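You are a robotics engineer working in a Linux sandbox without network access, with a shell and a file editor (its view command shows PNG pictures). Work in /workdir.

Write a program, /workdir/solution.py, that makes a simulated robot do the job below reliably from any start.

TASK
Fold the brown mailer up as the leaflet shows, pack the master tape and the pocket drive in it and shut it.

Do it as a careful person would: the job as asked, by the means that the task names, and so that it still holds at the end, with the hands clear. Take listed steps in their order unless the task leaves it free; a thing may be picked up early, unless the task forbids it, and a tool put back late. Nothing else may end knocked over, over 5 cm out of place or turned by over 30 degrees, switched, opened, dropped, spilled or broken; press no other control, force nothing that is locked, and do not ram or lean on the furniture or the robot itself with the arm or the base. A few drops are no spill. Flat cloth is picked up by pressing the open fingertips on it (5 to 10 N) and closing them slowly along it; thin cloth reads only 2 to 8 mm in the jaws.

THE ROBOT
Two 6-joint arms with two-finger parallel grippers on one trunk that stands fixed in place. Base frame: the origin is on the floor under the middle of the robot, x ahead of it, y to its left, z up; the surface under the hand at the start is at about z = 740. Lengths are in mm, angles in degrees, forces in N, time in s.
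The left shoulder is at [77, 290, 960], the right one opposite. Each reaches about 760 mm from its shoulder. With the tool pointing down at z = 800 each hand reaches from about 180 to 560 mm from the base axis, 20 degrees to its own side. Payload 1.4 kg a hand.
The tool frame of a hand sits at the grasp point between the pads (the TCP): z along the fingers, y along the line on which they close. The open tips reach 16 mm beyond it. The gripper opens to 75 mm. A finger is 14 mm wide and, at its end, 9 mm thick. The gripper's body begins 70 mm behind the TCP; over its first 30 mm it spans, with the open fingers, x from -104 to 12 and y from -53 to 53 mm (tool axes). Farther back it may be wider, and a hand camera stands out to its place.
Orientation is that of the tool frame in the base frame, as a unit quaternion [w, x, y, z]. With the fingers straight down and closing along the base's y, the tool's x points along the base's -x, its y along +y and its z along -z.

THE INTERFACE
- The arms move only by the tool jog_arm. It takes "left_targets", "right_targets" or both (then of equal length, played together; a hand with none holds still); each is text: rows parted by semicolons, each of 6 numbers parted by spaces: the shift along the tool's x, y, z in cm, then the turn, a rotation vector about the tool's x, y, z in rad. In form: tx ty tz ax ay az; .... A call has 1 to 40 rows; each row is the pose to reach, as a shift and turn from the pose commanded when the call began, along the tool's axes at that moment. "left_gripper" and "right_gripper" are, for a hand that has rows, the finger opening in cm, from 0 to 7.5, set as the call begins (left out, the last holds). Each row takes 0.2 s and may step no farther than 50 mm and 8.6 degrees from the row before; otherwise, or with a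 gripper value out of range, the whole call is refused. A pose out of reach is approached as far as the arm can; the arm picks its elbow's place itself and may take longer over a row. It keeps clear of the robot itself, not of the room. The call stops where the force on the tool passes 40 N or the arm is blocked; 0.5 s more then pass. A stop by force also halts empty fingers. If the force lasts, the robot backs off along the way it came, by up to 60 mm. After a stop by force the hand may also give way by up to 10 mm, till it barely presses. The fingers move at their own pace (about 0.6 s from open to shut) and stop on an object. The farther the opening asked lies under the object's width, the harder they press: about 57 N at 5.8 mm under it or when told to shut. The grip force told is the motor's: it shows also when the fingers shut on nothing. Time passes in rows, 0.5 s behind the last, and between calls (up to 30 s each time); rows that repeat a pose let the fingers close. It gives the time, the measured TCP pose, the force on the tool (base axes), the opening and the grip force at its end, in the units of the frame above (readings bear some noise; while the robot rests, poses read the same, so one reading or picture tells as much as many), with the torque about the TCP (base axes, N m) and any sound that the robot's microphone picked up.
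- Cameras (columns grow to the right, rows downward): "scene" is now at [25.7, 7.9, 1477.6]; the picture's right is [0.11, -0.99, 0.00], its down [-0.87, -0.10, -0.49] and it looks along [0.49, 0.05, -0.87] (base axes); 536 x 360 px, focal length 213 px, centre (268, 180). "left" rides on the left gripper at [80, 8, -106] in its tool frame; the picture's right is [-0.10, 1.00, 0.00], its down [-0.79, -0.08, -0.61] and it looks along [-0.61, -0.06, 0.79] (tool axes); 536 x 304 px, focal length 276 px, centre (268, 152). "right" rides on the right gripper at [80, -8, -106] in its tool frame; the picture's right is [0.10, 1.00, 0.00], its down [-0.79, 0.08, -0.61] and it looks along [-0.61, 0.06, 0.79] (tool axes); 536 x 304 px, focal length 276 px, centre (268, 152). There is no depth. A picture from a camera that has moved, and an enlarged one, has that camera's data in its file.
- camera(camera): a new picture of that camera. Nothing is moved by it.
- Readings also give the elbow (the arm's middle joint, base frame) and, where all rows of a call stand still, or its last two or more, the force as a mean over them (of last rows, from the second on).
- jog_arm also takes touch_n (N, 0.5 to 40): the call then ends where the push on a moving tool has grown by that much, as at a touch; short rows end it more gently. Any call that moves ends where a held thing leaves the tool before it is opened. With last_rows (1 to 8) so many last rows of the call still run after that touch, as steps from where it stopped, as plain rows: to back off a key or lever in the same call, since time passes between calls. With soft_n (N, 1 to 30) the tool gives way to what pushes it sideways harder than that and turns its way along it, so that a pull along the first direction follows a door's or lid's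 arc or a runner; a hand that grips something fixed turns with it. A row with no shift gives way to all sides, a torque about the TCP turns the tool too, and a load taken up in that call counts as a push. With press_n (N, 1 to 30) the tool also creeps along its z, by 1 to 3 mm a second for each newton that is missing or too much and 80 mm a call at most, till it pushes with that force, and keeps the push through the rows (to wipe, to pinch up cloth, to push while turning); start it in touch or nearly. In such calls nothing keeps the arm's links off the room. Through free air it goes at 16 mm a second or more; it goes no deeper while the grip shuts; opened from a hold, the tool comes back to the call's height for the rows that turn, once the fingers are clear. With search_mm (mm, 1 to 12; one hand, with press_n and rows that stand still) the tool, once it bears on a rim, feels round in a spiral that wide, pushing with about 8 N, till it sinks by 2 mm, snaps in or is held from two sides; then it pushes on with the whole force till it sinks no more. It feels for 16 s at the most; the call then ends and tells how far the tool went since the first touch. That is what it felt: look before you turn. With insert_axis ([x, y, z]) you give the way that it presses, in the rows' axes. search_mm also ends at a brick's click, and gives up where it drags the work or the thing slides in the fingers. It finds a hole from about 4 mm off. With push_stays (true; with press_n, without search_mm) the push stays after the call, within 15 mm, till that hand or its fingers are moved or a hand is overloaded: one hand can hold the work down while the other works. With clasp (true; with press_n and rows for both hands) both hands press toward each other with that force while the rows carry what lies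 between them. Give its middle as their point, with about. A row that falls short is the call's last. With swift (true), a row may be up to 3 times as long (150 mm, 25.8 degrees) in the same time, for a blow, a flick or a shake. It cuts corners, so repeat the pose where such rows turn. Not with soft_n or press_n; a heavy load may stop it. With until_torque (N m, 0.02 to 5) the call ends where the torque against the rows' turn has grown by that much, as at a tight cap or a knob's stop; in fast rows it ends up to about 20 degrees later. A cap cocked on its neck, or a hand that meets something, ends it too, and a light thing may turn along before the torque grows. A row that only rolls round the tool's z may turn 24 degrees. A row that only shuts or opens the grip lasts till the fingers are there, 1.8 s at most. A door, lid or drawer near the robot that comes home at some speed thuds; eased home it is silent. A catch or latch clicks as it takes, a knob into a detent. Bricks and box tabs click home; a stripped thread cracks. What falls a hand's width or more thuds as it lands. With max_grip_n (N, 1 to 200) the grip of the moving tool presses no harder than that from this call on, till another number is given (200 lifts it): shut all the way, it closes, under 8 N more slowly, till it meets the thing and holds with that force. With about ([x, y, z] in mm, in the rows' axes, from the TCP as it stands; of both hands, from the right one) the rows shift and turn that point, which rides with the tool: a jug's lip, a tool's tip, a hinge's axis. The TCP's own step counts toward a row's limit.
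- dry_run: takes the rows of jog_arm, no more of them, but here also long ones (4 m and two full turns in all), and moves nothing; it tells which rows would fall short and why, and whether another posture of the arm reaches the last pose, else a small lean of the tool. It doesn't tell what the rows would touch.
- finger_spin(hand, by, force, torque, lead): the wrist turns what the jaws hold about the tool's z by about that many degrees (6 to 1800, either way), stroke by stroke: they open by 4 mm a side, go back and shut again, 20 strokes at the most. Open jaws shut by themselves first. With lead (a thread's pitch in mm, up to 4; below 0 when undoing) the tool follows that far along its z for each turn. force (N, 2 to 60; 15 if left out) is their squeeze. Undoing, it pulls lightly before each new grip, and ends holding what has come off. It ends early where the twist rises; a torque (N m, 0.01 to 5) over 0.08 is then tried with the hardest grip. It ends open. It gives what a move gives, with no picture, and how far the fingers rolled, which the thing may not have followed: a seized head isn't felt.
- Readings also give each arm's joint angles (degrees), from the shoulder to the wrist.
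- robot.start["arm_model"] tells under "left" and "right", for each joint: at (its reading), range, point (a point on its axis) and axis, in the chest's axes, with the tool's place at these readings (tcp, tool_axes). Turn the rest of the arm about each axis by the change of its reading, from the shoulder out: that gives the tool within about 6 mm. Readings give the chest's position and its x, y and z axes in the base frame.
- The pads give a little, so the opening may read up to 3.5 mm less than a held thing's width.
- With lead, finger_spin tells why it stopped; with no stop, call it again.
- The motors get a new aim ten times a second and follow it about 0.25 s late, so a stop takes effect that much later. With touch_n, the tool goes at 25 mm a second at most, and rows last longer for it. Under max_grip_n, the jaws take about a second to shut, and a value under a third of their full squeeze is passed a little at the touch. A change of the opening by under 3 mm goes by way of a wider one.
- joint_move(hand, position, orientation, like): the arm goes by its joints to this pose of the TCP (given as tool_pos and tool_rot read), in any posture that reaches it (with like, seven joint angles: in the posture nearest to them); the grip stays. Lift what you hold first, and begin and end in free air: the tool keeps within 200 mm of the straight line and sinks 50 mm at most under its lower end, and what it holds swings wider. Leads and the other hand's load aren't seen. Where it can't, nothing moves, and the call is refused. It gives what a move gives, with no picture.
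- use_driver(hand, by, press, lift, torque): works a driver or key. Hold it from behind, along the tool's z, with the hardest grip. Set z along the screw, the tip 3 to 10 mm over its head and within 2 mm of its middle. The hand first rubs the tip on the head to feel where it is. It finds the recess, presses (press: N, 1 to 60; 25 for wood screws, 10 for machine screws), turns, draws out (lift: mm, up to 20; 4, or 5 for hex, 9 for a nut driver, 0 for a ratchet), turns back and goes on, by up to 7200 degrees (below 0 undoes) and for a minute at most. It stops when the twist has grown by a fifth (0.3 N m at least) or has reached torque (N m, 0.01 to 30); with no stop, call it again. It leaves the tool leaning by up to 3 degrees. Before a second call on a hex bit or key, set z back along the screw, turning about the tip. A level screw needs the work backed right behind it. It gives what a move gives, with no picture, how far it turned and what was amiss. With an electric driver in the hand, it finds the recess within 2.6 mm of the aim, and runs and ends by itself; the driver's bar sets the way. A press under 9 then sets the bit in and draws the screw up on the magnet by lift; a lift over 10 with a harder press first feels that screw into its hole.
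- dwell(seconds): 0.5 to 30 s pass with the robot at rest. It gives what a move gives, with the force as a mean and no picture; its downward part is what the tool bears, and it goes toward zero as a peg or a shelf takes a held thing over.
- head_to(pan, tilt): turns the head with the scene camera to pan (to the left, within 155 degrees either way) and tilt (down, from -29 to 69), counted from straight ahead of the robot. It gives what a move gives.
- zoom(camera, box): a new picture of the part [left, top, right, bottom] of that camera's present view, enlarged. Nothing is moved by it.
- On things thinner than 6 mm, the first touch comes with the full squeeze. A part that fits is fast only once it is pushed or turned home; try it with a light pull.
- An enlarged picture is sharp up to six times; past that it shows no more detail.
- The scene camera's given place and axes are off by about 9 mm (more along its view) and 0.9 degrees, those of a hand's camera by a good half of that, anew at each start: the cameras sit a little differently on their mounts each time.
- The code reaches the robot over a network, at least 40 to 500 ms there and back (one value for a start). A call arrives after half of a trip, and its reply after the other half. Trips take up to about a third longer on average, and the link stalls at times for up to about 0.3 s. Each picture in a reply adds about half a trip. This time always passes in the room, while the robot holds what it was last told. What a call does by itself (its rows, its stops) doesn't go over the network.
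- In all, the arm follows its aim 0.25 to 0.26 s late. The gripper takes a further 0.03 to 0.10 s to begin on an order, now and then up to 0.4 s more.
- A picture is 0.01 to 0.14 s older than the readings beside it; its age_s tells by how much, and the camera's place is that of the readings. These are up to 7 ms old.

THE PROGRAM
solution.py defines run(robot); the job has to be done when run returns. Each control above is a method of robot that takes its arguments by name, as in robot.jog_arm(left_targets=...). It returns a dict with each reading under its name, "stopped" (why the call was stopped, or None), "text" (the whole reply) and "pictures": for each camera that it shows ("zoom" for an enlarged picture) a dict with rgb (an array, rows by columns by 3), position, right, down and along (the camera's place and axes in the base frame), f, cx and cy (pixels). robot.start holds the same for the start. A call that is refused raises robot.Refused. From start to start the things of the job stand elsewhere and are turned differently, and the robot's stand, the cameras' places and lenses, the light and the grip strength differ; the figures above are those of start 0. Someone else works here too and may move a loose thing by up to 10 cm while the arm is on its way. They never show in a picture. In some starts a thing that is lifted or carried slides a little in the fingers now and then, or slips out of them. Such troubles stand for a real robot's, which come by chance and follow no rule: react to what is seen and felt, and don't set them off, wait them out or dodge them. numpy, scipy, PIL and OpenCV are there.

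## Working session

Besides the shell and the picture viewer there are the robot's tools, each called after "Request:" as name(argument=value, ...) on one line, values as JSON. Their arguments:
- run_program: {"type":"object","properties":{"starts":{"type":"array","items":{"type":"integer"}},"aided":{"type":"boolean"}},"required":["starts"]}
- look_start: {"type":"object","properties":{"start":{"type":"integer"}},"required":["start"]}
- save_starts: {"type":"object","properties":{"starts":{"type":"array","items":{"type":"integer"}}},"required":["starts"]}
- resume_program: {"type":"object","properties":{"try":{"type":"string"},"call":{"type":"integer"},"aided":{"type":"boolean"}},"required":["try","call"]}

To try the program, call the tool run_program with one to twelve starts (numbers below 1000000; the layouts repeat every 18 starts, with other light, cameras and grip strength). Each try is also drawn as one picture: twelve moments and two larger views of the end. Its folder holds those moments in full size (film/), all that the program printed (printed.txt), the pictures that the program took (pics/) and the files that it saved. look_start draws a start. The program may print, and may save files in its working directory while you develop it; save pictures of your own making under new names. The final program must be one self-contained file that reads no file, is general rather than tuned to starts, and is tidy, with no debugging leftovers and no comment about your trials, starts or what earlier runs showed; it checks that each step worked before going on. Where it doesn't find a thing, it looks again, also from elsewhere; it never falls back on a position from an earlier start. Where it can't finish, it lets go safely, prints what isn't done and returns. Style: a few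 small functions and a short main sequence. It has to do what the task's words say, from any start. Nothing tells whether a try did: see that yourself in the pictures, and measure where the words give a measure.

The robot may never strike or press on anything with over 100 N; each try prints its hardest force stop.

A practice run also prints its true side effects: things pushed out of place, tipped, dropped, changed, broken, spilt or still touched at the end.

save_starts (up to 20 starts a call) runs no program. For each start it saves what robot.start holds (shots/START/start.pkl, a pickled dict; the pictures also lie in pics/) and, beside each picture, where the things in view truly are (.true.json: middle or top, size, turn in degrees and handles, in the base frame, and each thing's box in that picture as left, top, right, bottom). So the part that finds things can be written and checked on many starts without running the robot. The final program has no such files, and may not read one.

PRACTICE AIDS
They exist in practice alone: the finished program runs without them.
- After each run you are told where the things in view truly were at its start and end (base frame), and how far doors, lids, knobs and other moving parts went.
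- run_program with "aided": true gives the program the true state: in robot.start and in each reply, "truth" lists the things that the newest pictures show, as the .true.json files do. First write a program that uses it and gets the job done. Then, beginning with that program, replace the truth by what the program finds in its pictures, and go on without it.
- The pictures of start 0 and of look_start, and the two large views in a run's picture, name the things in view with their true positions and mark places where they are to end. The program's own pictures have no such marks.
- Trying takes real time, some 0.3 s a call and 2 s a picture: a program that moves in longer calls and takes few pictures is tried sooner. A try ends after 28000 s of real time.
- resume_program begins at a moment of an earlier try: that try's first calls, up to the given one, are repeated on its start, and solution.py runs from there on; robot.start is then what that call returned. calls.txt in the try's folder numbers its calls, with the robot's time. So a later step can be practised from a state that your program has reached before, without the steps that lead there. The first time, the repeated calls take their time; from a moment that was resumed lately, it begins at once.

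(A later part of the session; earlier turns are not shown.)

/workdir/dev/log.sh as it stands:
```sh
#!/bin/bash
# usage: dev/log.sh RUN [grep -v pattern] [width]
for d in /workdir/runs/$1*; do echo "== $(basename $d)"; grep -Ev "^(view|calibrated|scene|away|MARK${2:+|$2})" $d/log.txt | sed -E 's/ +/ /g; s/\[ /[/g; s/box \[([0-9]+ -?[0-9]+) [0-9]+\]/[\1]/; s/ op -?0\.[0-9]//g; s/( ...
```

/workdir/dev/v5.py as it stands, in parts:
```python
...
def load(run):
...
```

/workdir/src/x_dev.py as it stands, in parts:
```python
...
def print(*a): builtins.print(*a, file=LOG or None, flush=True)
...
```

Request:
resume_program(try="023_start12", call=29, aided=true)

```text
start 12: the program ran to its end; ended at 191 s after 90 calls; force stops 0; side effects: none; picture: runs/038_start12/film.png
truly, at the start (base frame, mm): brown mailer middle [378.0, 2.0, 741.0], turned -80.0 degrees; master tape middle [363.0, -278.0, 748.0], turned -73.0 degrees; brown mailer inside top [382.0, 3.0, 743.0], turned -80.0 degrees; pocket drive middle [552.0, -222.0, 748.0], turned 9.0 degrees; brown mailer left outer wall middle [358.0, 114.0, 741.0], turned to -0.0 degrees (shut 90.0, open 0.0); brown mailer left front ear middle [280.0, 89.0, 741.0], turned to -0.0 degrees (shut 90.0, open 0.0); brown mailer left wall top middle [352.0, 148.0, 741.0], turned to -0.0 degrees (shut 90.0, open 0.0); brown mailer left inner wall middle [346.0, 180.0, 741.0], turned to -0.0 degrees (shut 90.0, open 0.0); brown mailer front wall middle [298.0, -12.0, 741.0], turned to 0.0 degrees (shut 90.0, open 0.0); brown mailer left back ear middle [439.0, 117.0, 741.0], turned to 0.0 degrees (shut 90.0, open 0.0); brown mailer back wall middle [459.0, 17.0, 741.0], turned to -0.0 degrees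 (shut 90.0, open 0.0); brown mailer right inner wall middle [410.0, -176.0, 741.0], turned to -0.0 degrees (shut 90.0, open 0.0); brown mailer right front ear middle [317.0, -113.0, 741.0], turned to -0.0 degrees (shut 90.0, open 0.0); brown mailer right wall top middle [404.0, -143.0, 741.0], turned to -0.0 degrees (shut 90.0, open 0.0); brown mailer right outer wall middle [398.0, -110.0, 741.0], turned to -0.0 degrees (shut 90.0, open 0.0); brown mailer left lid wing middle [521.0, 124.0, 741.0], turned to 0.0 degrees (shut 90.0, open 0.0)
truly, at the end (base frame, mm): brown mailer middle [421.0, -90.0, 742.0], turned -78.0 degrees; master tape middle [364.0, -298.0, 748.0], turned -86.0 degrees; brown mailer inside top [425.0, -89.0, 743.0], turned -78.0 degrees; pocket drive middle [552.0, -222.0, 748.0], turned 9.0 degrees; brown mailer right front ear middle [364.0, -207.0, 742.0], turned to 0.2 degrees (shut 90.0, open 0.0); brown mailer right wall top middle [452.0, -235.0, 742.0], turned to 0.0 degrees (shut 90.0, open 0.0); brown mailer right inner wall middle [459.0, -267.0, 742.0], turned to -0.0 degrees (shut 90.0, open 0.0); brown mailer right outer wall middle [445.0, -201.0, 742.0], turned to 0.1 degrees (shut 90.0, open 0.0); green synth lead middle [378.0, 412.0, 743.0]; brown mailer front wall middle [341.0, -107.0, 742.0], turned to 0.0 degrees (shut 90.0, open 0.0); green plug middle [473.0, 391.0, 746.0], turned -90.0 degrees; green plug middle [473.0, 433.0, 746.0], turned -90.0 degrees; brown mailer left inner wall middle [402.0, 2.0, 838.0], turned to 0.0 degrees (shut 90.0, open 0.0); brown mailer right back ear middle [521.0, -174.0, 742.0], turned to 0.4 degrees (shut 90.0, open 0.0); red synth lead middle [378.0, 501.0, 743.0]; brown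 mailer left wall top middle [403.0, -1.0, 806.0], turned to 1.3 degrees (shut 90.0, open 0.0)
truly, parts that move: brown mailer left outer wall turns from 90 (shut) to 0 (open) degrees: -0 at the start, -0 to 142.4 on the way, 100.5 at the end; brown mailer left front ear turns from 90 (shut) to 0 (open) degrees: -0 at the start, -0 to 0.2 on the way, 0.2 at the end; brown mailer left wall top turns from 90 (shut) to 0 (open) degrees: -0 at the start, -0.5 to 14.4 on the way, 1.3 at the end; brown mailer left inner wall turns from 90 (shut) to 0 (open) degrees: -0 at the start, -0.6 to 13.4 on the way, 0 at the end; brown mailer front wall turns from 90 (shut) to 0 (open) degrees: 0 at the start, 0 to 0.1 on the way, 0 at the end; brown mailer left back ear turns from 90 (shut) to 0 (open) degrees: 0 at the start, 0 to 0.3 on the way, 0.3 at the end; brown mailer back wall turns from 90 (shut) to 0 (open) degrees: -0 at the start, -0 to -0 on the way, -0 at the end; brown mailer right inner wall turns from 90 (shut) to 0 (open) degrees: -0 at the start, -0.1 to -0 on the way, -0 at the end
```

```bash
cd /workdir; dev/log.sh 038 '' 200; ls runs/038_start12 runs/038_start12/pics
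```

```text
== 038_start12
dragged #32 t=64 [384 -1] -87/0 R [121 -5 3] F [0 -2 -5] L [-133 1 3] F [1 3 -6]
look #37 fit 0.84 box [378 0 740] -87 err [-5 1] -0 tilt 0 
touch #43 t=86 [384 -1] -87/0 low=0 L [-216 -26 -2] F [5 0 -3] R [48 -8 4] F [0 -0 -17]
lift #44 t=89 [384 -1] -87/0 low=42 L [-160 -26 100] F [2 -0 -1] R [48 -8 4] F [0 -0 -17]
look #47 fit 0.77 box [378 0 740] -87 err [-5 1] -0 tilt 0 low=11(14) lwt=7(-0?)
roll 11 7 #49 t=98 [384 -1] -87/0 low=14 lwt=-0 liw=-0 L [-249 -20 8] F [2 -0 -0] op 61.9
roll 24 21 #50 t=100 [384 -1] -87/0 low=26 lwt=6 liw=6 L [-232 -18 47] F [3 0 -1 ] op 61.8
roll 37 29 #51 t=102 [384 -1] -87/0 low=43 lwt=12 liw=11 L [-195 -10 74] F [1 0 -2 ] op 62.1
roll 50 29 #52 t=103 [384 -1] -87/0 low=56 lwt=13 liw=12 L [-169 -7 86] F [1 0 -0] op 62.3
roll 63 29 #53 t=104 [384 -1] -87/0 low=72 lwt=8 liw=6 L [-144 -4 96] F [1 1 -1] op 62.3
roll 76 29 #54 t=106 [384 -1] -87/0 low=89 lwt=3 liw=2 L [-120 -2 99] F [1 1 -1] op 62.3
roll 90 29 #55 t=107 [384 -1] -87/0 low=100 lwt=4 liw=3 L [-99 0 93] F [0 0 -0] op 62.3
roll 90 44 #57 t=109 [384 -1] -87/0 low=108 lwt=4 liw=3 L [-86 0 88] F [1 0 -2 ] op 62.4
roll 90 59 #58 t=110 [384 -1] -87/0 low=114 lwt=4 liw=3 L [-80 -0 78] F [0 0 -1] op 62.4
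roll 90 75 #59 t=111 [384 -1] -87/0 low=119 lwt=3 liw=3 L [-79 -2 66] F [0 0 -1] op 62.4
roll 90 90 #60 t=112 [384 -1] -87/0 low=124 lwt=3 liw=2 L [-80 -4 54] F [0 1 -3] op 62.4
roll 90 105 #62 t=114 [384 -1] -87/0 low=132 lwt=2 liw=2 L [-74 -4 48] F [-0 0 -3 ] op 62.5
roll 90 121 #63 t=115 [384 -1] -87/0 low=139 lwt=2 liw=2 L [-69 -4 43] F [-1 2 -4] op 62.5
roll 90 136 #64 t=116 [384 -1] -87/0 low=142 lwt=4 liw=2 L [-67 -4 41] F [-1 4 -8] op 62.3
roll 90 152 #65 t=117 [384 -1] -87/0 low=142 lwt=4 liw=2 L [-69 -4 40] F [-2 5 -10] op 62.3
shut48 clicks 0 #68 t=121 [399 -4] -90/0 low=141 lwt=2 liw=1 fw=0 bw=0 L [-62 12 39 ] F [-0 4 -10 ] op 48.5
shut34 clicks 0 #69 t=123 [402 0] -90/0 low=141 lwt=2 liw=1 fw=0 bw=0 L [-58 15 40 ] F [-0 3 -9] op 33.7
shut22 clicks 0 #72 t=125 [402 0] -90/0 low=140 lwt=1 liw=1 fw=0 bw=0 L [-58 16 37] F [-0 2 -7] op 21.7
shut14 clicks 0 #73 t=126 [402 0] -90/0 low=139 lwt=1 liw=1 fw=0 bw=0 L [-60 16 34] F [-0 0 -6 ] op 13.7
shut0 clicks 0 #74 t=128 [402 0] -90/0 low=137 lwt=1 liw=1 fw=0 bw=-0 L [-68 9 23] F [-0 -0 -2]
open #77 t=131 [409 -32] -86/0 low=136 lwt=1 liw=1 fw=0 bw=0 L [-68 11 25 ] F [0 -0 -0] op 61.6
look #81 fit 0.54 box [399 -39 740] -83 err [-5 4 ] 0 tilt 0 low=78(83) liw=17(1)
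roll 77 16 #86 t=151 [405 -43] -84/0 low=85 lwt=1 liw=1 L [-132 -1 98] F [-0 -0 1] op 61.7
roll 79 18 #87 t=152 [405 -43] -84/0 low=87 lwt=1 liw=1 L [-126 -0 99 ] F [-0 -0 1 ] op 61.7
roll 81 20 #88 t=153 [405 -43] -84/0 low=90 lwt=1 liw=1 L [-120 -0 99 ] F [-0 -0 0] op 61.7
roll 83 23 #89 t=154 [405 -43] -84/0 low=92 lwt=1 liw=1 L [-114 0 100] F [0 0 -1] op 61.7
roll 85 25 #90 t=156 [405 -43] -84/0 low=95 lwt=1 liw=1 L [-108 0 99] F [0 0 -1 ] op 61.7
roll 87 27 #91 t=157 [405 -43] -84/0 low=98 lwt=1 liw=1 L [-103 1 98] F [1 0 -1] op 61.7
roll 90 29 #92 t=158 [405 -43] -84/0 low=102 lwt=1 liw=1 L [-96 2 97 ] F [0 0 -1] op 61.7
roll 90 52 #94 t=160 [405 -43] -84/0 low=111 lwt=1 liw=1 L [-82 0 83] F [0 -0 -1 ] op 61.7
roll 90 66 #95 t=161 [405 -43] -84/0 low=116 lwt=1 liw=1 L [-81 -3 69 ] F [-0 -0 0 ] op 61.7
roll 90 80 #96 t=162 [405 -43] -84/0 low=121 lwt=1 liw=1 L [-82 -3 57] F [-0 -0 0] op 61.7
roll 90 95 #97 t=163 [405 -43] -84/0 low=127 lwt=1 liw=1 L [-77 -4 52] F [-0 0 -2] op 62.0
roll 90 109 #99 t=165 [405 -43] -84/0 low=134 lwt=0 liw=-0 L [-70 -4 47] F [-0 1 -2] op 62.0
roll 90 123 #100 t=166 [405 -43] -84/0 low=140 lwt=0 liw=-1 L [-66 -3 45 ] F [-1 2 -5 ] op 62.1
roll 90 137 #101 t=167 [405 -43] -84/0 low=142 lwt=2 liw=-1 L [-64 -4 42] F [-2 3 -7 ] op 62.1
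roll 90 152 #102 t=168 [405 -43] -84/0 low=141 lwt=3 liw=-1 L [-68 -3 43 ] F [-2 4 -9] op 62.0
shut48 clicks 0 #105 t=172 [411 -41] -85/0 low=141 lwt=2 liw=-0 fw=0 bw=0 L [-64 4 39] F [0 4 -10] op 47.8
shut34 clicks 0 #106 t=174 [415 -38] -85/0 low=141 lwt=2 liw=-0 fw=0 bw=0 L [-59 7 41 ] F [-0 4 -10 ] op 33.5
shut22 clicks 0 #109 t=176 [417 -36] -86/0 low=141 lwt=2 liw=-0 fw=0 bw=0 L [-56 9 41] F [-0 3 -9] op 22.1
shut14 clicks 0 #110 t=178 [417 -34] -86/0 low=141 lwt=1 liw=-0 fw=0 bw=0 L [-53 10 42] F [-0 3 -9] op 14.4
shut0 clicks 0 #111 t=179 [419 -30] -86/0 low=141 lwt=1 liw=-0 fw=0 bw=-0 L [-49 13 43] F [0 3 -9]
open #114 t=182 [428 -61] -85/0 low=138 lwt=1 liw=-0 fw=0 bw=-0 L [-52 17 48] F [0 -0 -1] op 62.5
look #118 fit 0.24 box [410 -64 740] -78 err [-10 25] -0 tilt 0 low=12(100?) lwt=76(1) liw=40(0)
look #119 fit 0.74 box [416 -88 740] -77 err [-4 1] 0 tilt 0 low=84(100?)
the left outer wall and the left wall top and the left inner wall did not fold
runs/038_start12:
calls.txt
film
film.png
log.txt
look037.pkl
look037.png
look047.pkl
look047.png
look081.pkl
look081.png
look118.pkl
look118.png
look119.pkl
look119.png
pics
printed.txt
solution.py

runs/038_start12/pics:
039_zoom.json
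039_zoom.png
049_zoom.json
049_zoom.png
062_zoom.json
062_zoom.png
073_right.json
073_right.png
079_right.json
079_right.png
085_right.json
085_right.png
090_left.json
090_left.png
091_right.json
091_right.png
095_left.json
095_left.png
097_right.json
097_right.png
099_left.json
099_left.png
103_zoom.json
103_zoom.png
117_right.json
117_right.png
123_right.json
123_right.png
128_right.json
128_right.png
133_left.json
133_left.png
134_right.json
134_right.png
138_left.json
138_left.png
139_right.json
139_right.png
142_left.json
142_left.png
145_zoom.json
145_zoom.png
146_zoom.json
146_zoom.png
```

```bash
cd /workdir
ls shots/0 shots/0/pics; python3 - <<'EOF'
import json,glob,numpy as np,cv2
ims=[]
for s in range(18):
    t=json.load(open(sorted(glob.glob(f'shots/{s}/**/*scene*.true.json',recursive=True))[0]))
    things=t if isinstance(t,list) else t.get('things',t)
    out=[]
    for x in things:
        n=x['name']
        if n.startswith('brown mailer '): continue
        c=x.get('centre') or x.get('top'); out.append('%s %s %s'%(n[:14],np.round(c).astype(int).tolist(),round(x['yaw']) if 'yaw' in x else ''))
    print(s,' | '.join(out))
EOF
```

```text
shots/0:
pics
start.pkl

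shots/0/pics:
000_left.json
000_left.png
000_left.true.json
000_right.json
000_right.png
000_right.true.json
000_scene.json
000_scene.png
000_scene.true.json
0 brown mailer [476, 83, 742] -16 | master tape [398, -150, 748] 117 | pocket drive [524, -165, 748] 25
1 brown mailer [296, 113, 742] 178 | master tape [210, -247, 748] 146 | pocket drive [340, -332, 748] -95
2 brown mailer [425, 170, 742] -146 | master tape [354, -300, 748] 8 | pocket drive [643, -224, 748] -132
3 brown mailer [311, 96, 742] 54 | master tape [423, -137, 748] -99 | pocket drive [607, 62, 748] -12 | mailer leaflet [460, 471, 873] -42
4 brown mailer [279, 92, 741] -73 | master tape [237, -158, 748] -5 | pocket drive [297, -307, 748] -138
5 brown mailer [426, 34, 741] -124 | master tape [277, -155, 750] 156 | pocket drive [412, -221, 748] 120 | green synth le [328, 512, 743]  | green plug [423, 491, 746] -90 | green plug [423, 533, 746] -90 | red synth lead [328, 601, 743]  | red plug [423, 580, 746] -90
6 brown mailer [357, 153, 741] -126 | master tape [305, -124, 748] -37 | pocket drive [491, -264, 748] -94
7 brown mailer [436, 99, 742] 4 | master tape [427, -185, 748] 63 | pocket drive [292, -99, 748] -133 | green synth le [328, 462, 743]  | red synth lead [328, 551, 743]  | green plug [423, 483, 746] -90 | green plug [423, 441, 746] -90 | red plug [423, 530, 746] -90 | red plug [423, 572, 746] -90 | white plug [424, 619, 746] -90
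8 brown mailer [328, -68, 741] -126 | master tape [487, -168, 751] -102 | pocket drive [380, -296, 750] 22
9 brown mailer [417, 43, 742] -104 | master tape [460, -287, 748] -110 | pocket drive [560, -127, 750] 159 | green synth le [378, 512, 743]  | red synth lead [378, 601, 743]  | green plug [473, 491, 746] -90 | green plug [473, 533, 746] -90 | red plug [473, 580, 746] -90 | red plug [473, 622, 746] -90
10 brown mailer [430, 68, 742] -70 | master tape [344, -147, 748] 101 | pocket drive [567, -172, 748] -165 | green synth le [378, 462, 743]  | red synth lead [378, 551, 743]  | green plug [473, 441, 746] -90 | green plug [473, 483, 746] -90 | red plug [473, 530, 746] -90 | red plug [473, 572, 746] -90
11 brown mailer [358, 9, 742] -103 | master tape [479, -209, 748] -95 | pocket drive [378, -212, 750] 63
12 brown mailer [378, 2, 741] -80 | master tape [363, -278, 748] -73 | pocket drive [552, -222, 748] 9
13 brown mailer [320, -25, 741] -101 | master tape [331, -332, 748] -162 | pocket drive [508, -202, 750] 137
14 brown mailer [364, 100, 742] 28 | master tape [298, -122, 748] 127 | pocket drive [498, -187, 748] 101
15 brown mailer [367, 123, 742] -22 | master tape [579, -128, 748] 136 | pocket drive [557, 59, 751] -160
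16 brown mailer [254, -24, 742] -53 | master tape [483, -112, 748] -152 | pocket drive [316, -208, 750] 95
17 brown mailer [397, 154, 741] -116 | master tape [545, -265, 748] -12 | pocket drive [508, -141, 748] -53
```

```bash
cd /workdir; python3 - <<'EOF'
import cv2,numpy as np
ims=[]
for s in range(18):
    im=cv2.imread(f'shots/{s}/pics/000_scene.png'); cv2.putText(im,str(s),(5,25),0,.9,(0,0,255),2); ims.append(im)
for k in range(2):
    sub=ims[k*9:k*9+9]
    cv2.imwrite(f'pics/l{k}.png',np.vstack([np.hstack(sub[i*3:i*3+3]) for i in range(3)]))
EOF
```

```text
(no output)
```

View /workdir/pics/l0.png

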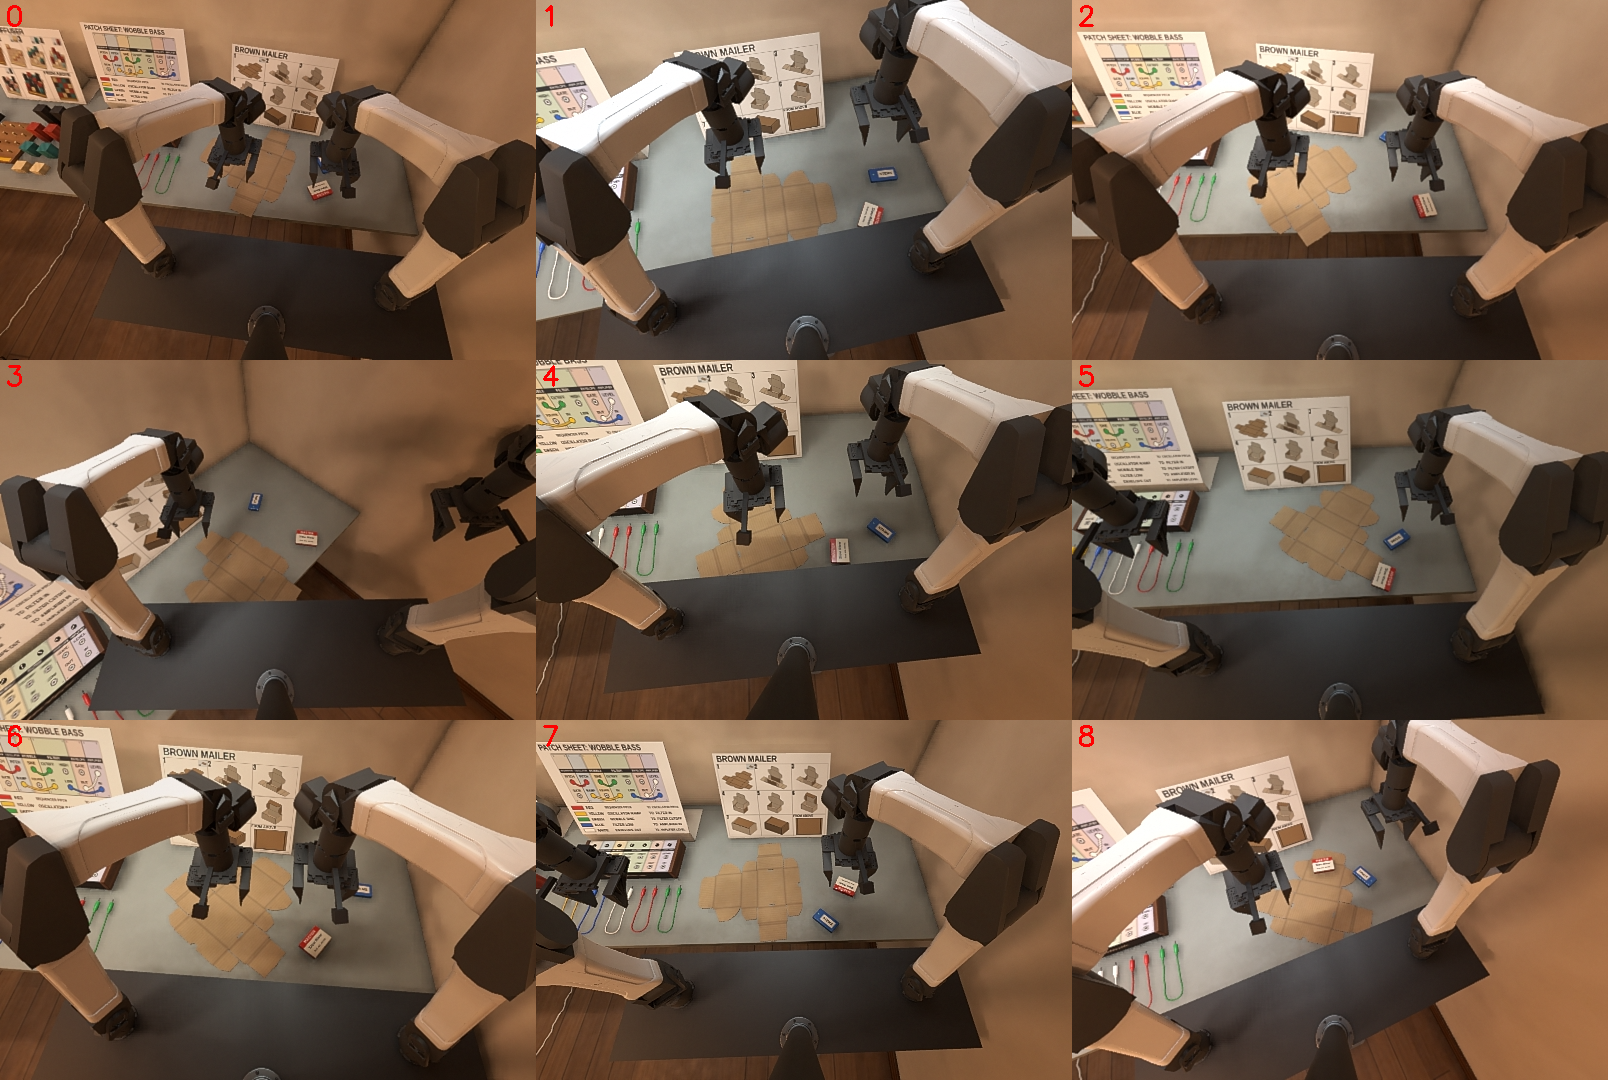

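View /workdir/pics/l1.png

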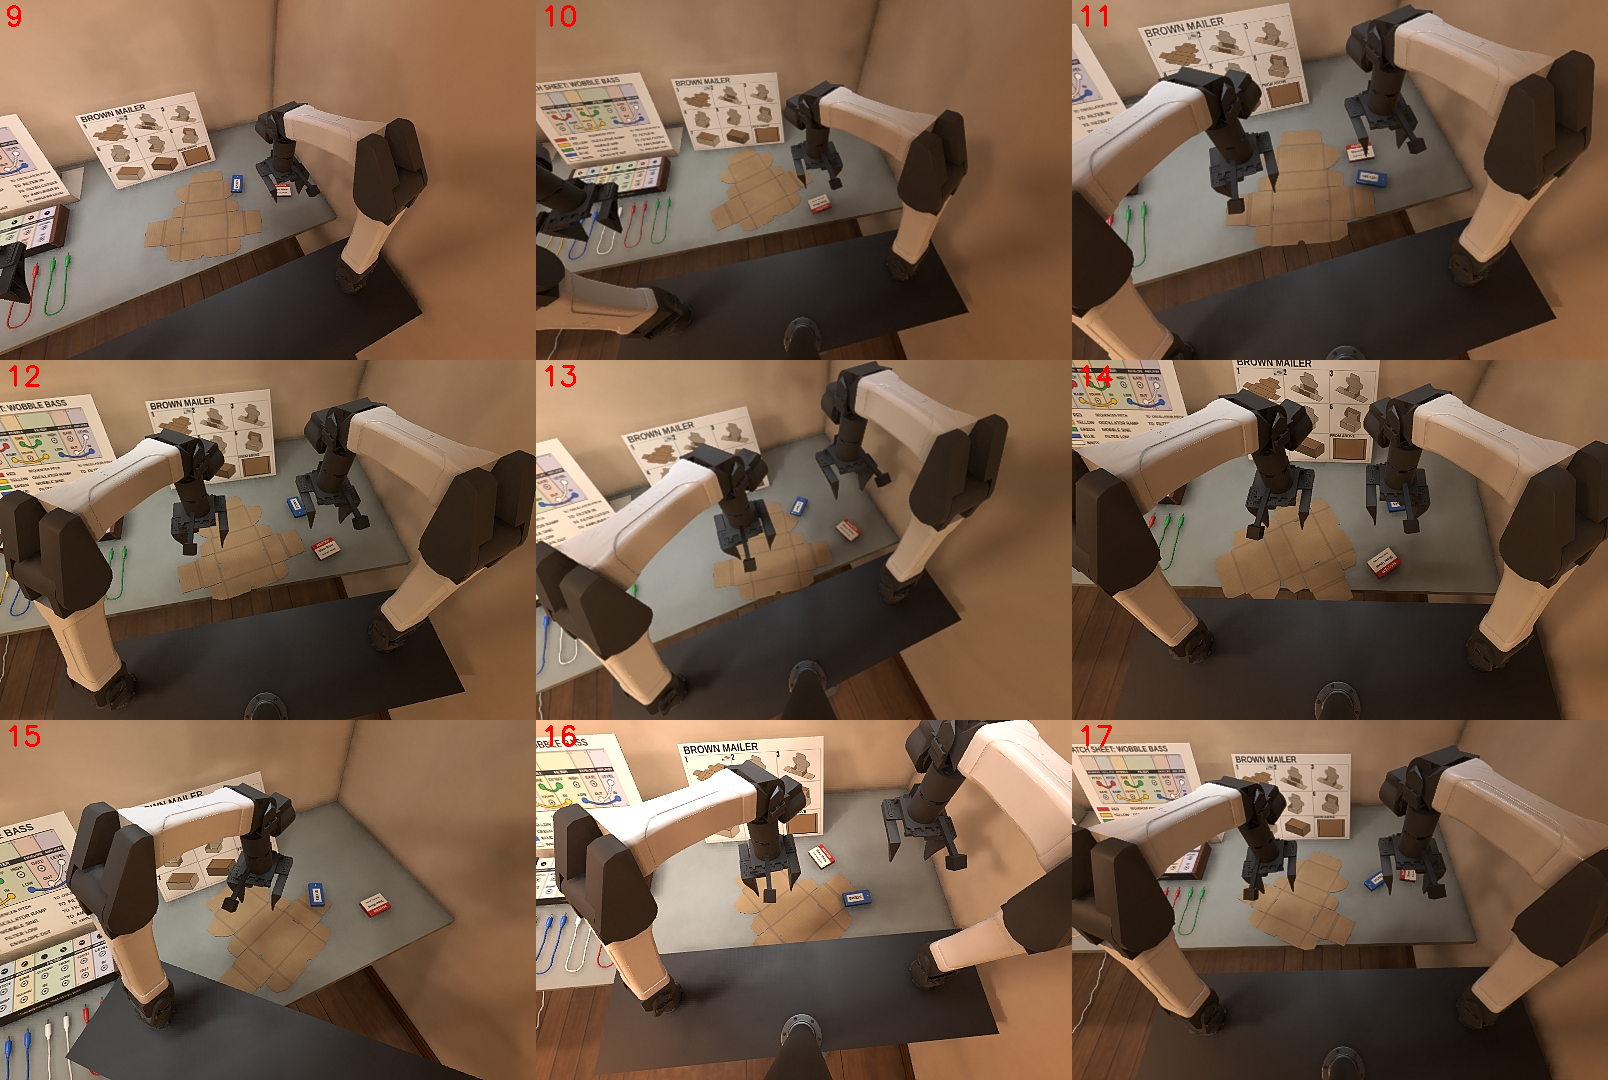

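```bash
cd /workdir; cat loc/sim.py; cat loc/t2.py
```

```text
"""My own rough MuJoCo stand-in for the robot and the mailer (design aid only)."""
import numpy as np, mujoco, cv2, os, sys
from scipy.spatial import ConvexHull
_d=os.path.dirname(os.path.abspath(__file__))
exec(open(_d+'/../dev/kin.py').read()); exec(open(_d+'/../dev/model.py').read())
def S(v,k=1e-3): return ' '.join('%.6g'%(x*k) for x in np.ravel(v))
def mir(P,sx=1,sy=1): return [(x*sx,y*sy) for x,y in P]
def rect(x0,x1,y0,y1): return [(x0,y0),(x1,y0),(x1,y1),(x0,y1)]
EAR=[(80,55),(123,55),(127,59),(127,94),(102,109),(80,110.4)]
WING=[(72,115),(79,116),(90,120.5),(99,126.5),(107,134),(116,145),(124,157),(124,187.5),(72,205.5)]
TUCK=[(67.5,212.3),(67.5,251),(65.5,259),(60,265),(52,267)]
PAN={'floor':(None,(0,0),None,0,[rect(-74,74,-51.5,51.5)]+[mir(r,s) for s in(1,-1) for r in(rect(74,83.3,11,51.5),rect(74,83.3,-51.5,-11),rect(78.8,83.3,-11,11))]),
 'front wall':('floor',(0,-51.5),(-1,0,0),160,[rect(-80,80,-102,-51.5),[(-80,-102),(-6,-102),(-11,-112.3),(-80,-112.3)],[(80,-102),(6,-102),(11,-112.3),(80,-112.3)]]),
 'back wall':('floor',(0,51.5),(1,0,0),160,[rect(-80,80,51.5,112.3)]),
 'lid':('back wall',(0,112.3),(1,0,0),144,[rect(-72,72,112.3,212.3)]),
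 'tuck flap':('lid',(0,212.3),(1,0,0),135,[TUCK+mir(TUCK,-1)])}
for n,s in(('right',1),('left',-1)):
    ax=(0,-s,0)
    PAN[n+' front ear']=('front wall',(80*s,0),ax,55,[mir(EAR,s,-1)])
    PAN[n+' back ear']=('back wall',(80*s,0),ax,55,[mir(EAR,s)])
    PAN[n+' lid wing']=('lid',(72*s,0),ax,90,[mir(WING,s)])
    PAN[n+' outer wall']=('floor',(83.3*s,0),ax,103,[mir([(83.3,-51.5),(89,-53),(144.3,-53),(144.3,53),(89,53),(83.3,51.5)],s)])
    PAN[n+' wall top']=(n+' outer wall',(144.3*s,0),ax,98,[mir(rect(144.3,151.1,-49,49),s)])
    PAN[n+' inner wall']=(n+' wall top',(151.1*s,0),ax,98,[mir([(151.1,-49),(209.5,-45.5),(209.5,45.5),(151.1,49)],s)])
def boxv(x0,x1,y0,y1,z0,z1): return np.array([(x,y,z) for x in(x0,x1) for y in(y0,y1) for z in(z0,z1)],float)
def cylv(a,b,r,n=10):
    a=np.array(a,float);b=np.array(b,float);d=(b-a)/np.linalg.norm(b-a);u=np.cross(d,[.3,.5,.8]);u/=np.linalg.norm(u);v=np.cross(d,u)
    return np.array([e+r*(np.cos(t)*u+np.sin(t)*v) for e in(a,b) for t in np.arange(n)*2*np.pi/n])
def finger(s,tt=8.):
    lay=lambda z,x0,x1,t,y0=0,c=0:[(x0,s*y0,z),(x1,s*y0,z),(x0+c,s*t,z),(x1-c*.3,s*t,z)]
    return [np.array(lay(16,-7,7,tt)+lay(-4,-24,7,9.5,0,4)),np.array(lay(-4,-24,6.5,9.5,.3,4)+lay(-42,-66,8,18,2,6)+lay(-62,-70,9,22,3,6)),np.array(lay(-42,-66,-40,18,2)+lay(-54,-100,-40,18,3)+lay(-70,-100,9,22,3))]
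def handv(side):
    return [np.r_[boxv(-104,12,-22,22,-100,-70),boxv(-80,-8,-53,53,-100,-74)],cylv((-44,0,-100),(-44,0,-195),30),boxv(70,100,8*side-13,8*side+13,-130,-102),boxv(0,75,8*side-5,8*side+5,-125,-115)]
from guard import gdist,DIRS
class Refused(Exception): pass
class Sim:
    Refused=Refused
    def __init__(s,box=(340,0,-90),seed=0,err=0.,mu_t=.5,mu_c=.4,mu_f=1.,items=((330,-300,0),(440,-300,0)),tt=8.,tab=1.5,kscale=1.):
        s.rng=rng=np.random.default_rng(seed); s.kin={h:Kin(MODEL[h]) for h in('left','right')}; s.meshes={}; s.tabF=tab
        def G(name,V,cls,rgb,extra=''):
            s.meshes[name]=np.array(V,float); return f'<geom name="{name}" type="mesh" mesh="{name}" class="{cls}" rgba="{S(rgb,1)} 1" {extra}/>'
        def panel(n):
            par,piv,ax,L,polys=PAN[n]
            g=''.join(G(f'{n}#{i}',[(x,y,z) for x,y in P for z in(-1.5,1.5)],'card',(.85,.65,.4)) for i,P in enumerate(polys))
            j='<freejoint name="floor"/>' if par is None else f'<joint name="{n}" pos="{S([*piv,0])}" axis="{S(ax,1)}" range="-3.0 3.05" armature="2e-5" damping="{.006*L/160}" frictionloss="{.002*L/160}" stiffness="1"/>'
            pos=f'pos="{S([box[0],box[1],741.55])}" euler="0 0 {np.radians(box[2])}"' if par is None else ''
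            return f'<body name="{n}" {pos}>{j}{g}'+''.join(panel(c) for c in PAN if PAN[c][0]==n)+'</body>'
        arms='';act='';eq=''
        for h,k in s.kin.items():
            side=1 if h=='left' else -1; T=lambda V:np.array(V)@k.R0.T+k.tcp; x=''
            for i,(m,c) in enumerate(zip((.3,1.4,1.,.47,.4,.5),(k.pt[1],(k.pt[1]+k.pt[2])/2,(k.pt[2]+k.pt[3])/2,k.pt[3],k.pt[5],T([-44,0,-90])))):
                x+=f'<body name="{h}{i}" gravcomp="1"><inertial pos="{S(c)}" mass="{m}" diaginertia="{S([m*.002]*3,1)}"/><joint name="{h}{i}" pos="{S(k.pt[i])}" axis="{S(k.ax[i],1)}" ref="{k.at[i]}" range="{S(k.rng[i]+[-.03,.03],1)}" armature="{.032 if i<3 else .002}" frictionloss="{.6 if i<3 else .08}" damping="{5 if i<3 else 1}" solimpfriction=".999 .999 .001"/>'
                act+=f'<position name="{h}{i}" joint="{h}{i}" kp="{KP[i]}"/>'
                if i==2: x+=G(f'{h} forearm',cylv(k.pt[2],k.pt[3],32),h,(.9,.9,.9))
                if i==3: x+=G(f'{h} j4',cylv(k.pt[3]-k.ax[3]*55,k.pt[3]+k.ax[3]*55,28),h,(.3,.3,.3))+G(f'{h} j5',cylv(k.pt[4],k.pt[4]-k.ax[4]*55*np.sign(k.ax[4]@(k.pt[5]-k.pt[4])),30),h,(.3,.3,.3))
            x+=''.join(G(f'{h} '+nm,T(V),h,(.35,.35,.4)) for nm,V in zip(('body','motor','camera','stalk'),handv(side)))
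            for f in(1,-1):
                x+=f'<body name="{h} f{f}" gravcomp="1"><inertial pos="{S(k.tcp)}" mass=".05" diaginertia="1e-4 1e-4 1e-4"/><joint name="{h} f{f}" type="slide" axis="{S(k.R0[:,1]*f,1)}" range="0 .0375" armature="1" damping="100" solreflimit=".004 1" solimplimit=".99 .999 .001"/>'+''.join(G(f'{h} finger{f}#{i}',T(V),h,(.3,.4,.6) if h=='left' else (.6,.35,.35),f'priority="1" friction="{mu_f} .003 .0001"') for i,V in enumerate(finger(f,tt)))+'</body>'
            act+=f'<position name="{h} g" joint="{h} f1" kp="40000" forcerange="-114 114"/>'; eq+=f'<joint joint1="{h} f1" joint2="{h} f-1" solref=".004 1" solimp=".99 .999 .001"/>'
            arms+=x+'</body>'*6
        its=''.join(f'<body name="{n}" pos="{S([p[0],p[1],740.1+d[2]/2])}" euler="0 0 {np.radians(p[2])}"><freejoint name="{n}"/>'+G(n,boxv(*np.ravel([(-a/2,a/2) for a in d])),'item',c,f'mass="{m}"')+'</body>' for (n,d,c,m),p in zip((('master tape',(80,58,17),(.9,.3,.3),.05),('pocket drive',(88,46,16),(.2,.3,.9),.07)),items))
        card=panel('floor')
        xml=f'''<mujoco><compiler angle="radian"/><option timestep=".002" integrator="implicitfast" cone="elliptic" impratio="10" noslip_iterations="0"><flag multiccd="enable"/></option>
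<default><geom solref=".004 1" solimp=".99 .999 .0005"/><default class="card"><geom density="170" friction="{mu_c}" contype="1" conaffinity="15"/></default><default class="item"><geom friction=".4" contype="1" conaffinity="15"/></default>
<default class="left"><geom contype="2" conaffinity="13" friction=".6"/></default><default class="right"><geom contype="4" conaffinity="11" friction=".6"/></default></default>
<asset>{"".join(f'<mesh name="{n}" vertex="{S(V)}"/>' for n,V in s.meshes.items())}</asset>
<worldbody><geom name="table" type="plane" size="2 2 .1" pos="0 0 .74" friction="{mu_t}" contype="8" conaffinity="7"/>{card}{its}{arms}</worldbody><equality>{eq}</equality><actuator>{act}</actuator></mujoco>'''
        s.m=m=mujoco.MjModel.from_xml_string(xml); s.d=d=mujoco.MjData(m)
        s.H=[n for n in PAN if n!='floor']; s.hj=np.array([m.joint(n).id for n in s.H]); s.hq=m.jnt_qposadr[s.hj]; s.hv=m.jnt_dofadr[s.hj]
        s.L=np.array([PAN[n][3] for n in s.H])/160.*kscale; s.mx=np.zeros(len(s.H)); s.rest=np.zeros(len(s.H)); s.latched={'left':False,'right':False}
        s.aq={h:np.array([m.joint(f'{h}{i}').qposadr[0] for i in range(6)]) for h in s.kin}; s.ac={h:np.array([m.actuator(f'{h}{i}').id for i in range(6)]) for h in s.kin}
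        s.off={h:np.radians(rng.normal(size=6)*[.3,.3,.3,1.5,1.5,1.5])*err for h in s.kin}
        s.aim={};s.cmd={};s.grip={h:75. for h in s.kin};s.g=dict(s.grip);s.gmax={h:57. for h in s.kin}
        for h,k in s.kin.items():
            s.cmd[h]=(np.array([300,200 if h=='left' else -200,960.]),np.diag([-1,1,-1.])); q,_=k.ik(*s.cmd[h],np.radians([30,10,90,75,90,30])); s.aim[h]=q
            d.qpos[s.aq[h]]=q+s.off[h]; d.ctrl[s.ac[h]]=q+s.off[h]
            for f in(1,-1): d.joint(f'{h} f{f}').qpos=.0375
        s.faces={}; s.film=[]; s.filmdt=None; s.nextfilm=0; s.sound=[]; s.hits={}; s.views=None; s.maxF=0
        s.wait(.1); s.start=s.read(); s.start['arm_model']=MODEL
    def creases(s):
        a=s.d.qpos[s.hq]; s.mx=np.maximum(s.mx,np.abs(a))
        w=np.radians(np.minimum(np.maximum(np.degrees(s.mx),16),16.8+.32*np.degrees(s.mx)))
        s.rest=np.clip(s.rest,a-w,a+w)
        s.rest+=(a-s.rest)*.008*.011*(np.abs(a-s.rest)>.5*w)
        Mp=np.interp(np.degrees(s.mx),[0,30,90,140],[.25,.25,.19,.235]); k=np.minimum(1.7,Mp/np.maximum(np.minimum(s.mx,w),1e-3))
        s.m.jnt_stiffness[s.hj]=k*s.L; s.m.qpos_spring[s.hq]=s.rest
    def tabs(s):
        d=s.d; fl=d.body('floor'); R=fl.xmat.reshape(3,3); d.qfrc_applied[:]=0
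        for n,sg in(('left',-1),('right',1)):
            b=d.body(n+' inner wall'); P=b.xpos+b.xmat.reshape(3,3)@[.2115*sg,0,0]; p=R.T@(P-fl.xpos)*1000; x=p[0]*sg; F=0
            if p[2]<3 and 60<x<85:
                if x>75.5 and not s.latched[n]: s.latched[n]=True; s.sound.append('click')
                if s.latched[n]: F=np.clip((76.4-x)*3,-15,15)
                elif x>66: F=-s.tabF
            else: s.latched[n]=False
            if F:
                for bb,sn in((b,1),(fl,-1)): mujoco.mj_applyFT(s.m,d,R[:,0]*sg*F*sn,np.zeros(3),P,bb.id,d.qfrc_applied)
    def wait(s,t):
        m,d=s.m,s.d
        for _ in range(int(round(t/.008))):
            for h in s.kin:
                d.ctrl[s.ac[h]]+=(s.aim[h]+s.off[h]-d.ctrl[s.ac[h]])*.008/.13
                s.g[h]+=np.clip(s.grip[h]-s.g[h],-1,1); a=m.actuator(h+' g'); d.ctrl[a.id]=(s.g[h] if s.g[h]>.1 else -6)/2000; a.forcerange=[-2*s.gmax[h],2*s.gmax[h]]
            s.creases(); s.tabs(); mujoco.mj_step(m,d,4)
            if s.filmdt and d.time>=s.nextfilm: s.nextfilm=d.time+s.filmdt; s.snap()
        s.note_hits()
    def contacts(s,minF=.15,skip=True):
        out={}; f=np.zeros(6)
        for i in range(s.d.ncon):
            c=s.d.contact[i]; a,b=sorted(s.m.geom(g).name for g in c.geom); mujoco.mj_contactForce(s.m,s.d,i,f)
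            if skip and 'table' in(a,b) and not any(w in a+b for w in('finger','camera','body')): continue
            sh=lambda n:n if 'finger' in n else n.split('#')[0]
            out[sh(a),sh(b)]=out.get((sh(a),sh(b)),0)+f[0]
        return {k:round(v,1) for k,v in out.items() if v>minF}
    def note_hits(s):
        for (a,b),v in s.contacts(.3).items():
            if any(w in a+'|'+b for w in('camera','stalk','body','motor',' j4',' j5','forearm')) or ('finger' in a and 'finger' in b): s.hits[a,b]=max(s.hits.get((a,b),0),v)
    def watch(s):
        W={}
        for name,V in s.meshes.items():
            b=s.d.body(int(s.m.geom(name).bodyid[0])); k=name.split('#')[0]
            k=''.join(w[0] for w in k.split()) if k in PAN and k!='floor' else name.replace('left ','L.').replace('right ','R.') if name[:5] in('left ','right') and k not in PAN else k
            W.setdefault(k,[]).append(V@b.xmat.reshape(3,3).T+b.xpos*1000)
        W['plate']=[boxv(22,178,-400,400,847,853)]
        for h,side in(('left','L'),('right','R')): W[side+'.j4']=[np.concatenate(W[side+'.j4']).mean(0)+(np.concatenate(W[side+'.j4'])-np.concatenate(W[side+'.j4']).mean(0))*1.15]
        P={k:np.float32(np.concatenate(v))@DIRS.T for k,v in W.items()}; hs=[k for k in P if k[1:2]=='.']; cs=[k for k in P if k not in hs]
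        D=(np.array([P[k].min(0) for k in hs])[:,None]-np.array([P[k].max(0) for k in cs])[None]).max(2); near=s.__dict__.setdefault('near',{})
        for i,h in enumerate(hs):
            fin='finger' in h; key=h[:2]+('f' if fin else h[2:])
            for j,c in enumerate(cs):
                if D[i,j]<(25 if c=='plate' else 3 if fin else 14) and not(fin and c=='floor'): near[key,c]=min(near.get((key,c),99),D[i,j])
            z=np.concatenate(W[h])[:,2].min()-740
            if not fin and z<14: near[key,'table']=min(near.get((key,'table'),99),z)
    def opening(s,h): return float(s.d.joint(h+' f1').qpos[0]+s.d.joint(h+' f-1').qpos[0])*1000
    def true_tool(s,h): return s.kin[h].fk(s.d.qpos[s.aq[h]])
    def box(s): b=s.d.body('floor'); return b.xpos*1000,b.xmat.reshape(3,3).copy()
    def angles(s): return dict(zip(s.H,np.degrees(s.d.qpos[s.hq])))
    def truth(s):
        T=[]
        for n,b in(('brown mailer','floor'),('master tape',)*2,('pocket drive',)*2):
            b=s.d.body(b);R=b.xmat.reshape(3,3); T.append(dict(name=n,centre=(b.xpos*1000).round(1).tolist(),yaw=round(float(np.degrees(np.arctan2(R[1,0],R[0,0]))),1),tilt=round(float(np.degrees(np.arccos(min(1,R[2,2])))))))
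        return T+[dict(name='brown mailer '+n,now=round(float(a),1)) for n,a in s.angles().items()]
    def F(s,h):
        k=s.kin[h]; q=s.d.qpos[s.aq[h]]; w=np.array([1,1,1,6,6,6.])
        return -np.linalg.lstsq(jac(k,q,np.zeros(3)).T*w[:,None],KP*(s.d.ctrl[s.ac[h]]-q)*w,rcond=None)[0]
    def read(s,stopped=None):
        r=dict(time_s=s.d.time,stopped=stopped,text='sound: '+' '.join(s.sound) if s.sound else '',truth=s.truth(),pictures={}); s.sound=[]
        for h,k in s.kin.items():
            q=s.d.qpos[s.aq[h]]-s.off[h]; p,R=k.fk(q)
            r.update({h+'_tool_pos':p.tolist(),h+'_tool_rot':R2q(R),h+'_contact_force':s.F(h).round(1).tolist(),h+'_opening':round(s.opening(h),1),h+'_grasp_force':abs(float(s.d.actuator(h+' g').force[0]))/2,h+'_joint angles':np.degrees(np.insert(q,2,0)).tolist()})
        return r
    def jog_arm(s,**a):
        s.wait(.12); rows={}
        for h in s.kin:
            if h+'_targets' in a:
                v=np.array([[float(x) for x in r.split()] for r in a[h+'_targets'].split(';')]); p0,R0=s.cmd[h]
                rows[h]=[(p0+R0@r[:3]*10,R0@rv(r[3:])) for r in v]; assert len(v)<=40
                for (p,R),(p2,R2) in zip([s.cmd[h]]+rows[h],rows[h]):
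                    if np.linalg.norm(p2-p)>50.01 or np.linalg.norm(log(R.T@R2))>.1502: raise Refused('step')
                if h+'_gripper' in a: s.grip[h]=a[h+'_gripper']*10
                if 'max_grip_n' in a: s.gmax[h]=min(57,a['max_grip_n'])
        for i in range(max(map(len,rows.values()))):
            p0=dict(s.cmd)
            for t in(.5,1):
                for h,v in rows.items():
                    (pa,Ra),(pb,Rb)=p0[h],v[i]; s.cmd[h]=(pa+(pb-pa)*t,Ra@rv(log(Ra.T@Rb)*t)); s.aim[h],_=s.kin[h].ik(*s.cmd[h],s.aim[h])
                s.wait(.1)
                if t==1:
                    s.watch()
                    g=gdist(s.kin,s.aim['left'],s.aim['right']); s.guard=min(getattr(s,'guard',(99,'')),g)
                for h in rows:
                    f=np.linalg.norm(s.F(h)); s.maxF=max(s.maxF,f)
                    if f>45:
                        for g in rows: s.aim[g]=s.d.qpos[s.aq[g]]-s.off[g]; s.cmd[g]=s.kin[g].fk(s.aim[g])
                        s.wait(.5); return s.read('force')
        s.wait(.5); return s.read()
    def dwell(s,seconds):
        s.wait(min(seconds,1))
        for _ in range(int(max(0,seconds-1)/.008)): s.creases()
        return s.read()
    def joint_move(s,hand,position,orientation,like=None):
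        from scipy.spatial.transform import Rotation
        h=hand; w,x,y,z=orientation; s.cmd[h]=(np.array(position,float),Rotation.from_quat([x,y,z,w]).as_matrix()); q0=s.aim[h]; q,_=s.kin[h].ik(*s.cmd[h],q0)
        for t in np.linspace(0,1,10): s.aim[h]=q0+(q-q0)*t; s.wait(.1)
        s.wait(.4); return s.read()
    def camera(s,camera): r=s.read(); r['pictures'][camera]=None; return r
    def zoom(s,camera,box): r=s.read(); r['pictures']['zoom']=None; return r
    def save(s):
        import copy
        return copy.deepcopy((s.d.qpos,s.d.qvel,s.d.ctrl,s.d.time,s.mx,s.rest,s.aim,s.cmd,s.grip,s.g,s.gmax,s.latched))
    def restore(s,st):
        import copy
        qp,qv,ct,s.d.time,s.mx,s.rest,s.aim,s.cmd,s.grip,s.g,s.gmax,s.latched=copy.deepcopy(st); s.d.qpos[:]=qp;s.d.qvel[:]=qv;s.d.ctrl[:]=ct; s.wait(.02); s.start=s.read(); s.start['arm_model']=MODEL
    def preset(s,**mx):
        """name=(max angle reached[, present angle]); names by initials"""
        for i,n in enumerate(s.H):
            v=mx.get(''.join(w[0] for w in n.split()))
            if v is None: continue
            v=np.ravel(v); s.mx[i]=np.radians(v[0]); s.rest[i]=np.radians(max(0,.68*v[0]-16.8)); s.d.qpos[s.hq[i]]=np.radians(v[1]) if len(v)>1 else s.rest[i]
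        s.wait(.2); s.start=s.read(); s.start['arm_model']=MODEL
    def render(s,az,el,at=(0,0,50),span=380,W=400,Hh=300):
        """az 0: seen from the box's front"""
        o,B=s.box(); yaw=np.arctan2(B[1,0],B[0,0]); B=rot((0,0,1),yaw); a,e=np.radians([az,el])
        f=B@[-np.sin(a)*np.cos(e),np.cos(a)*np.cos(e),-np.sin(e)]; r=B@[np.cos(a),np.sin(a),0]; dn=np.cross(f,r); c=o+B@at; k=W/span
        im=np.full((Hh,W,3),(200,215,205),np.uint8); zb=np.full((Hh,W),1e9,'f'); ids=np.zeros((Hh,W),np.int32); n=0; light=np.array([-.3,.45,.85])
        for name,V in s.meshes.items():
            if name not in s.faces:
                h=ConvexHull(V); F={}
                for sx,eq in zip(h.simplices,h.equations): F.setdefault(tuple(eq.round(2)),set()).update(sx)
                s.faces[name]=[(np.array(e[:3]),np.array(list(ix))) for e,ix in F.items()]
            g=s.m.geom(name); b=s.d.body(int(g.bodyid[0])); R=b.xmat.reshape(3,3); P=V@R.T+b.xpos*1000-c; U=np.c_[P@r*k+W/2,P@dn*k+Hh/2]; D=P@f
            for fi,(nr,ix) in enumerate(s.faces[name]):
                nw=R@nr; n+=1
                if nw@f>-.02: continue
                u=U[ix]; x0,y0=np.maximum(np.floor(u.min(0)).astype(int),0); x1,y1=np.minimum(np.ceil(u.max(0)).astype(int)+1,[W,Hh])
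                if x1<=x0 or y1<=y0: continue
                mk=np.zeros((y1-y0,x1-x0),np.uint8); cv2.fillConvexPoly(mk,cv2.convexHull(((u-[x0,y0])*16).astype(np.int32)),1,8,4)
                yy,xx=np.mgrid[y0:y1,x0:x1]; z=np.clip(D[ix[0]]-((xx-u[0,0])*(nw@r)+(yy-u[0,1])*(nw@dn))/k/(nw@f),D[ix].min(),D[ix].max())
                w=(mk>0)&(z<zb[y0:y1,x0:x1]); zb[y0:y1,x0:x1][w]=z[w]; ids[y0:y1,x0:x1][w]=b.id
                col=g.rgba[2::-1]*(.62+.38*(nw@light))*255
                if name.split('#')[0] in PAN and nr[2]<-.5: col=col*[.8,.8,.9]
                im[y0:y1,x0:x1][w]=np.clip(col,0,255)
        ed=np.zeros((Hh,W),bool); ed[1:]|=ids[1:]!=ids[:-1]; ed[:,1:]|=ids[:,1:]!=ids[:,:-1]; im[ed]=im[ed]//2
        cv2.putText(im,'%.1f'%s.d.time,(2,12),0,.4,(0,0,0)); return im
    def snap(s,tag=''):
        ims=[s.render(*v) for v in (s.views or [(25,35)])]; cv2.putText(ims[0],str(tag),(45,12),0,.45,(0,0,160)); s.film+=ims
    def sheet(s,cols=4,path=None):
        F=s.film+[s.film[0]*0]*(-len(s.film)%cols); cv2.imwrite(path or _d+'/../pics/s.png',np.vstack([np.hstack(F[i:i+cols]) for i in range(0,len(F),cols)])); s.film=[]
exec(open('/workdir/loc/h.py').read())
import os
s=Sim(box=eval(os.environ.get("B","(365,12,-48)")),items=((430,-350,0),(540,-350,0)),mu_t=.42); s.auto=1; s.views=eval(os.environ.get("V","[(70,25,(0,30,80),520)]"))
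exec(open(sys.argv[1]).read())
try: run(s)
finally: s.sheet()
```

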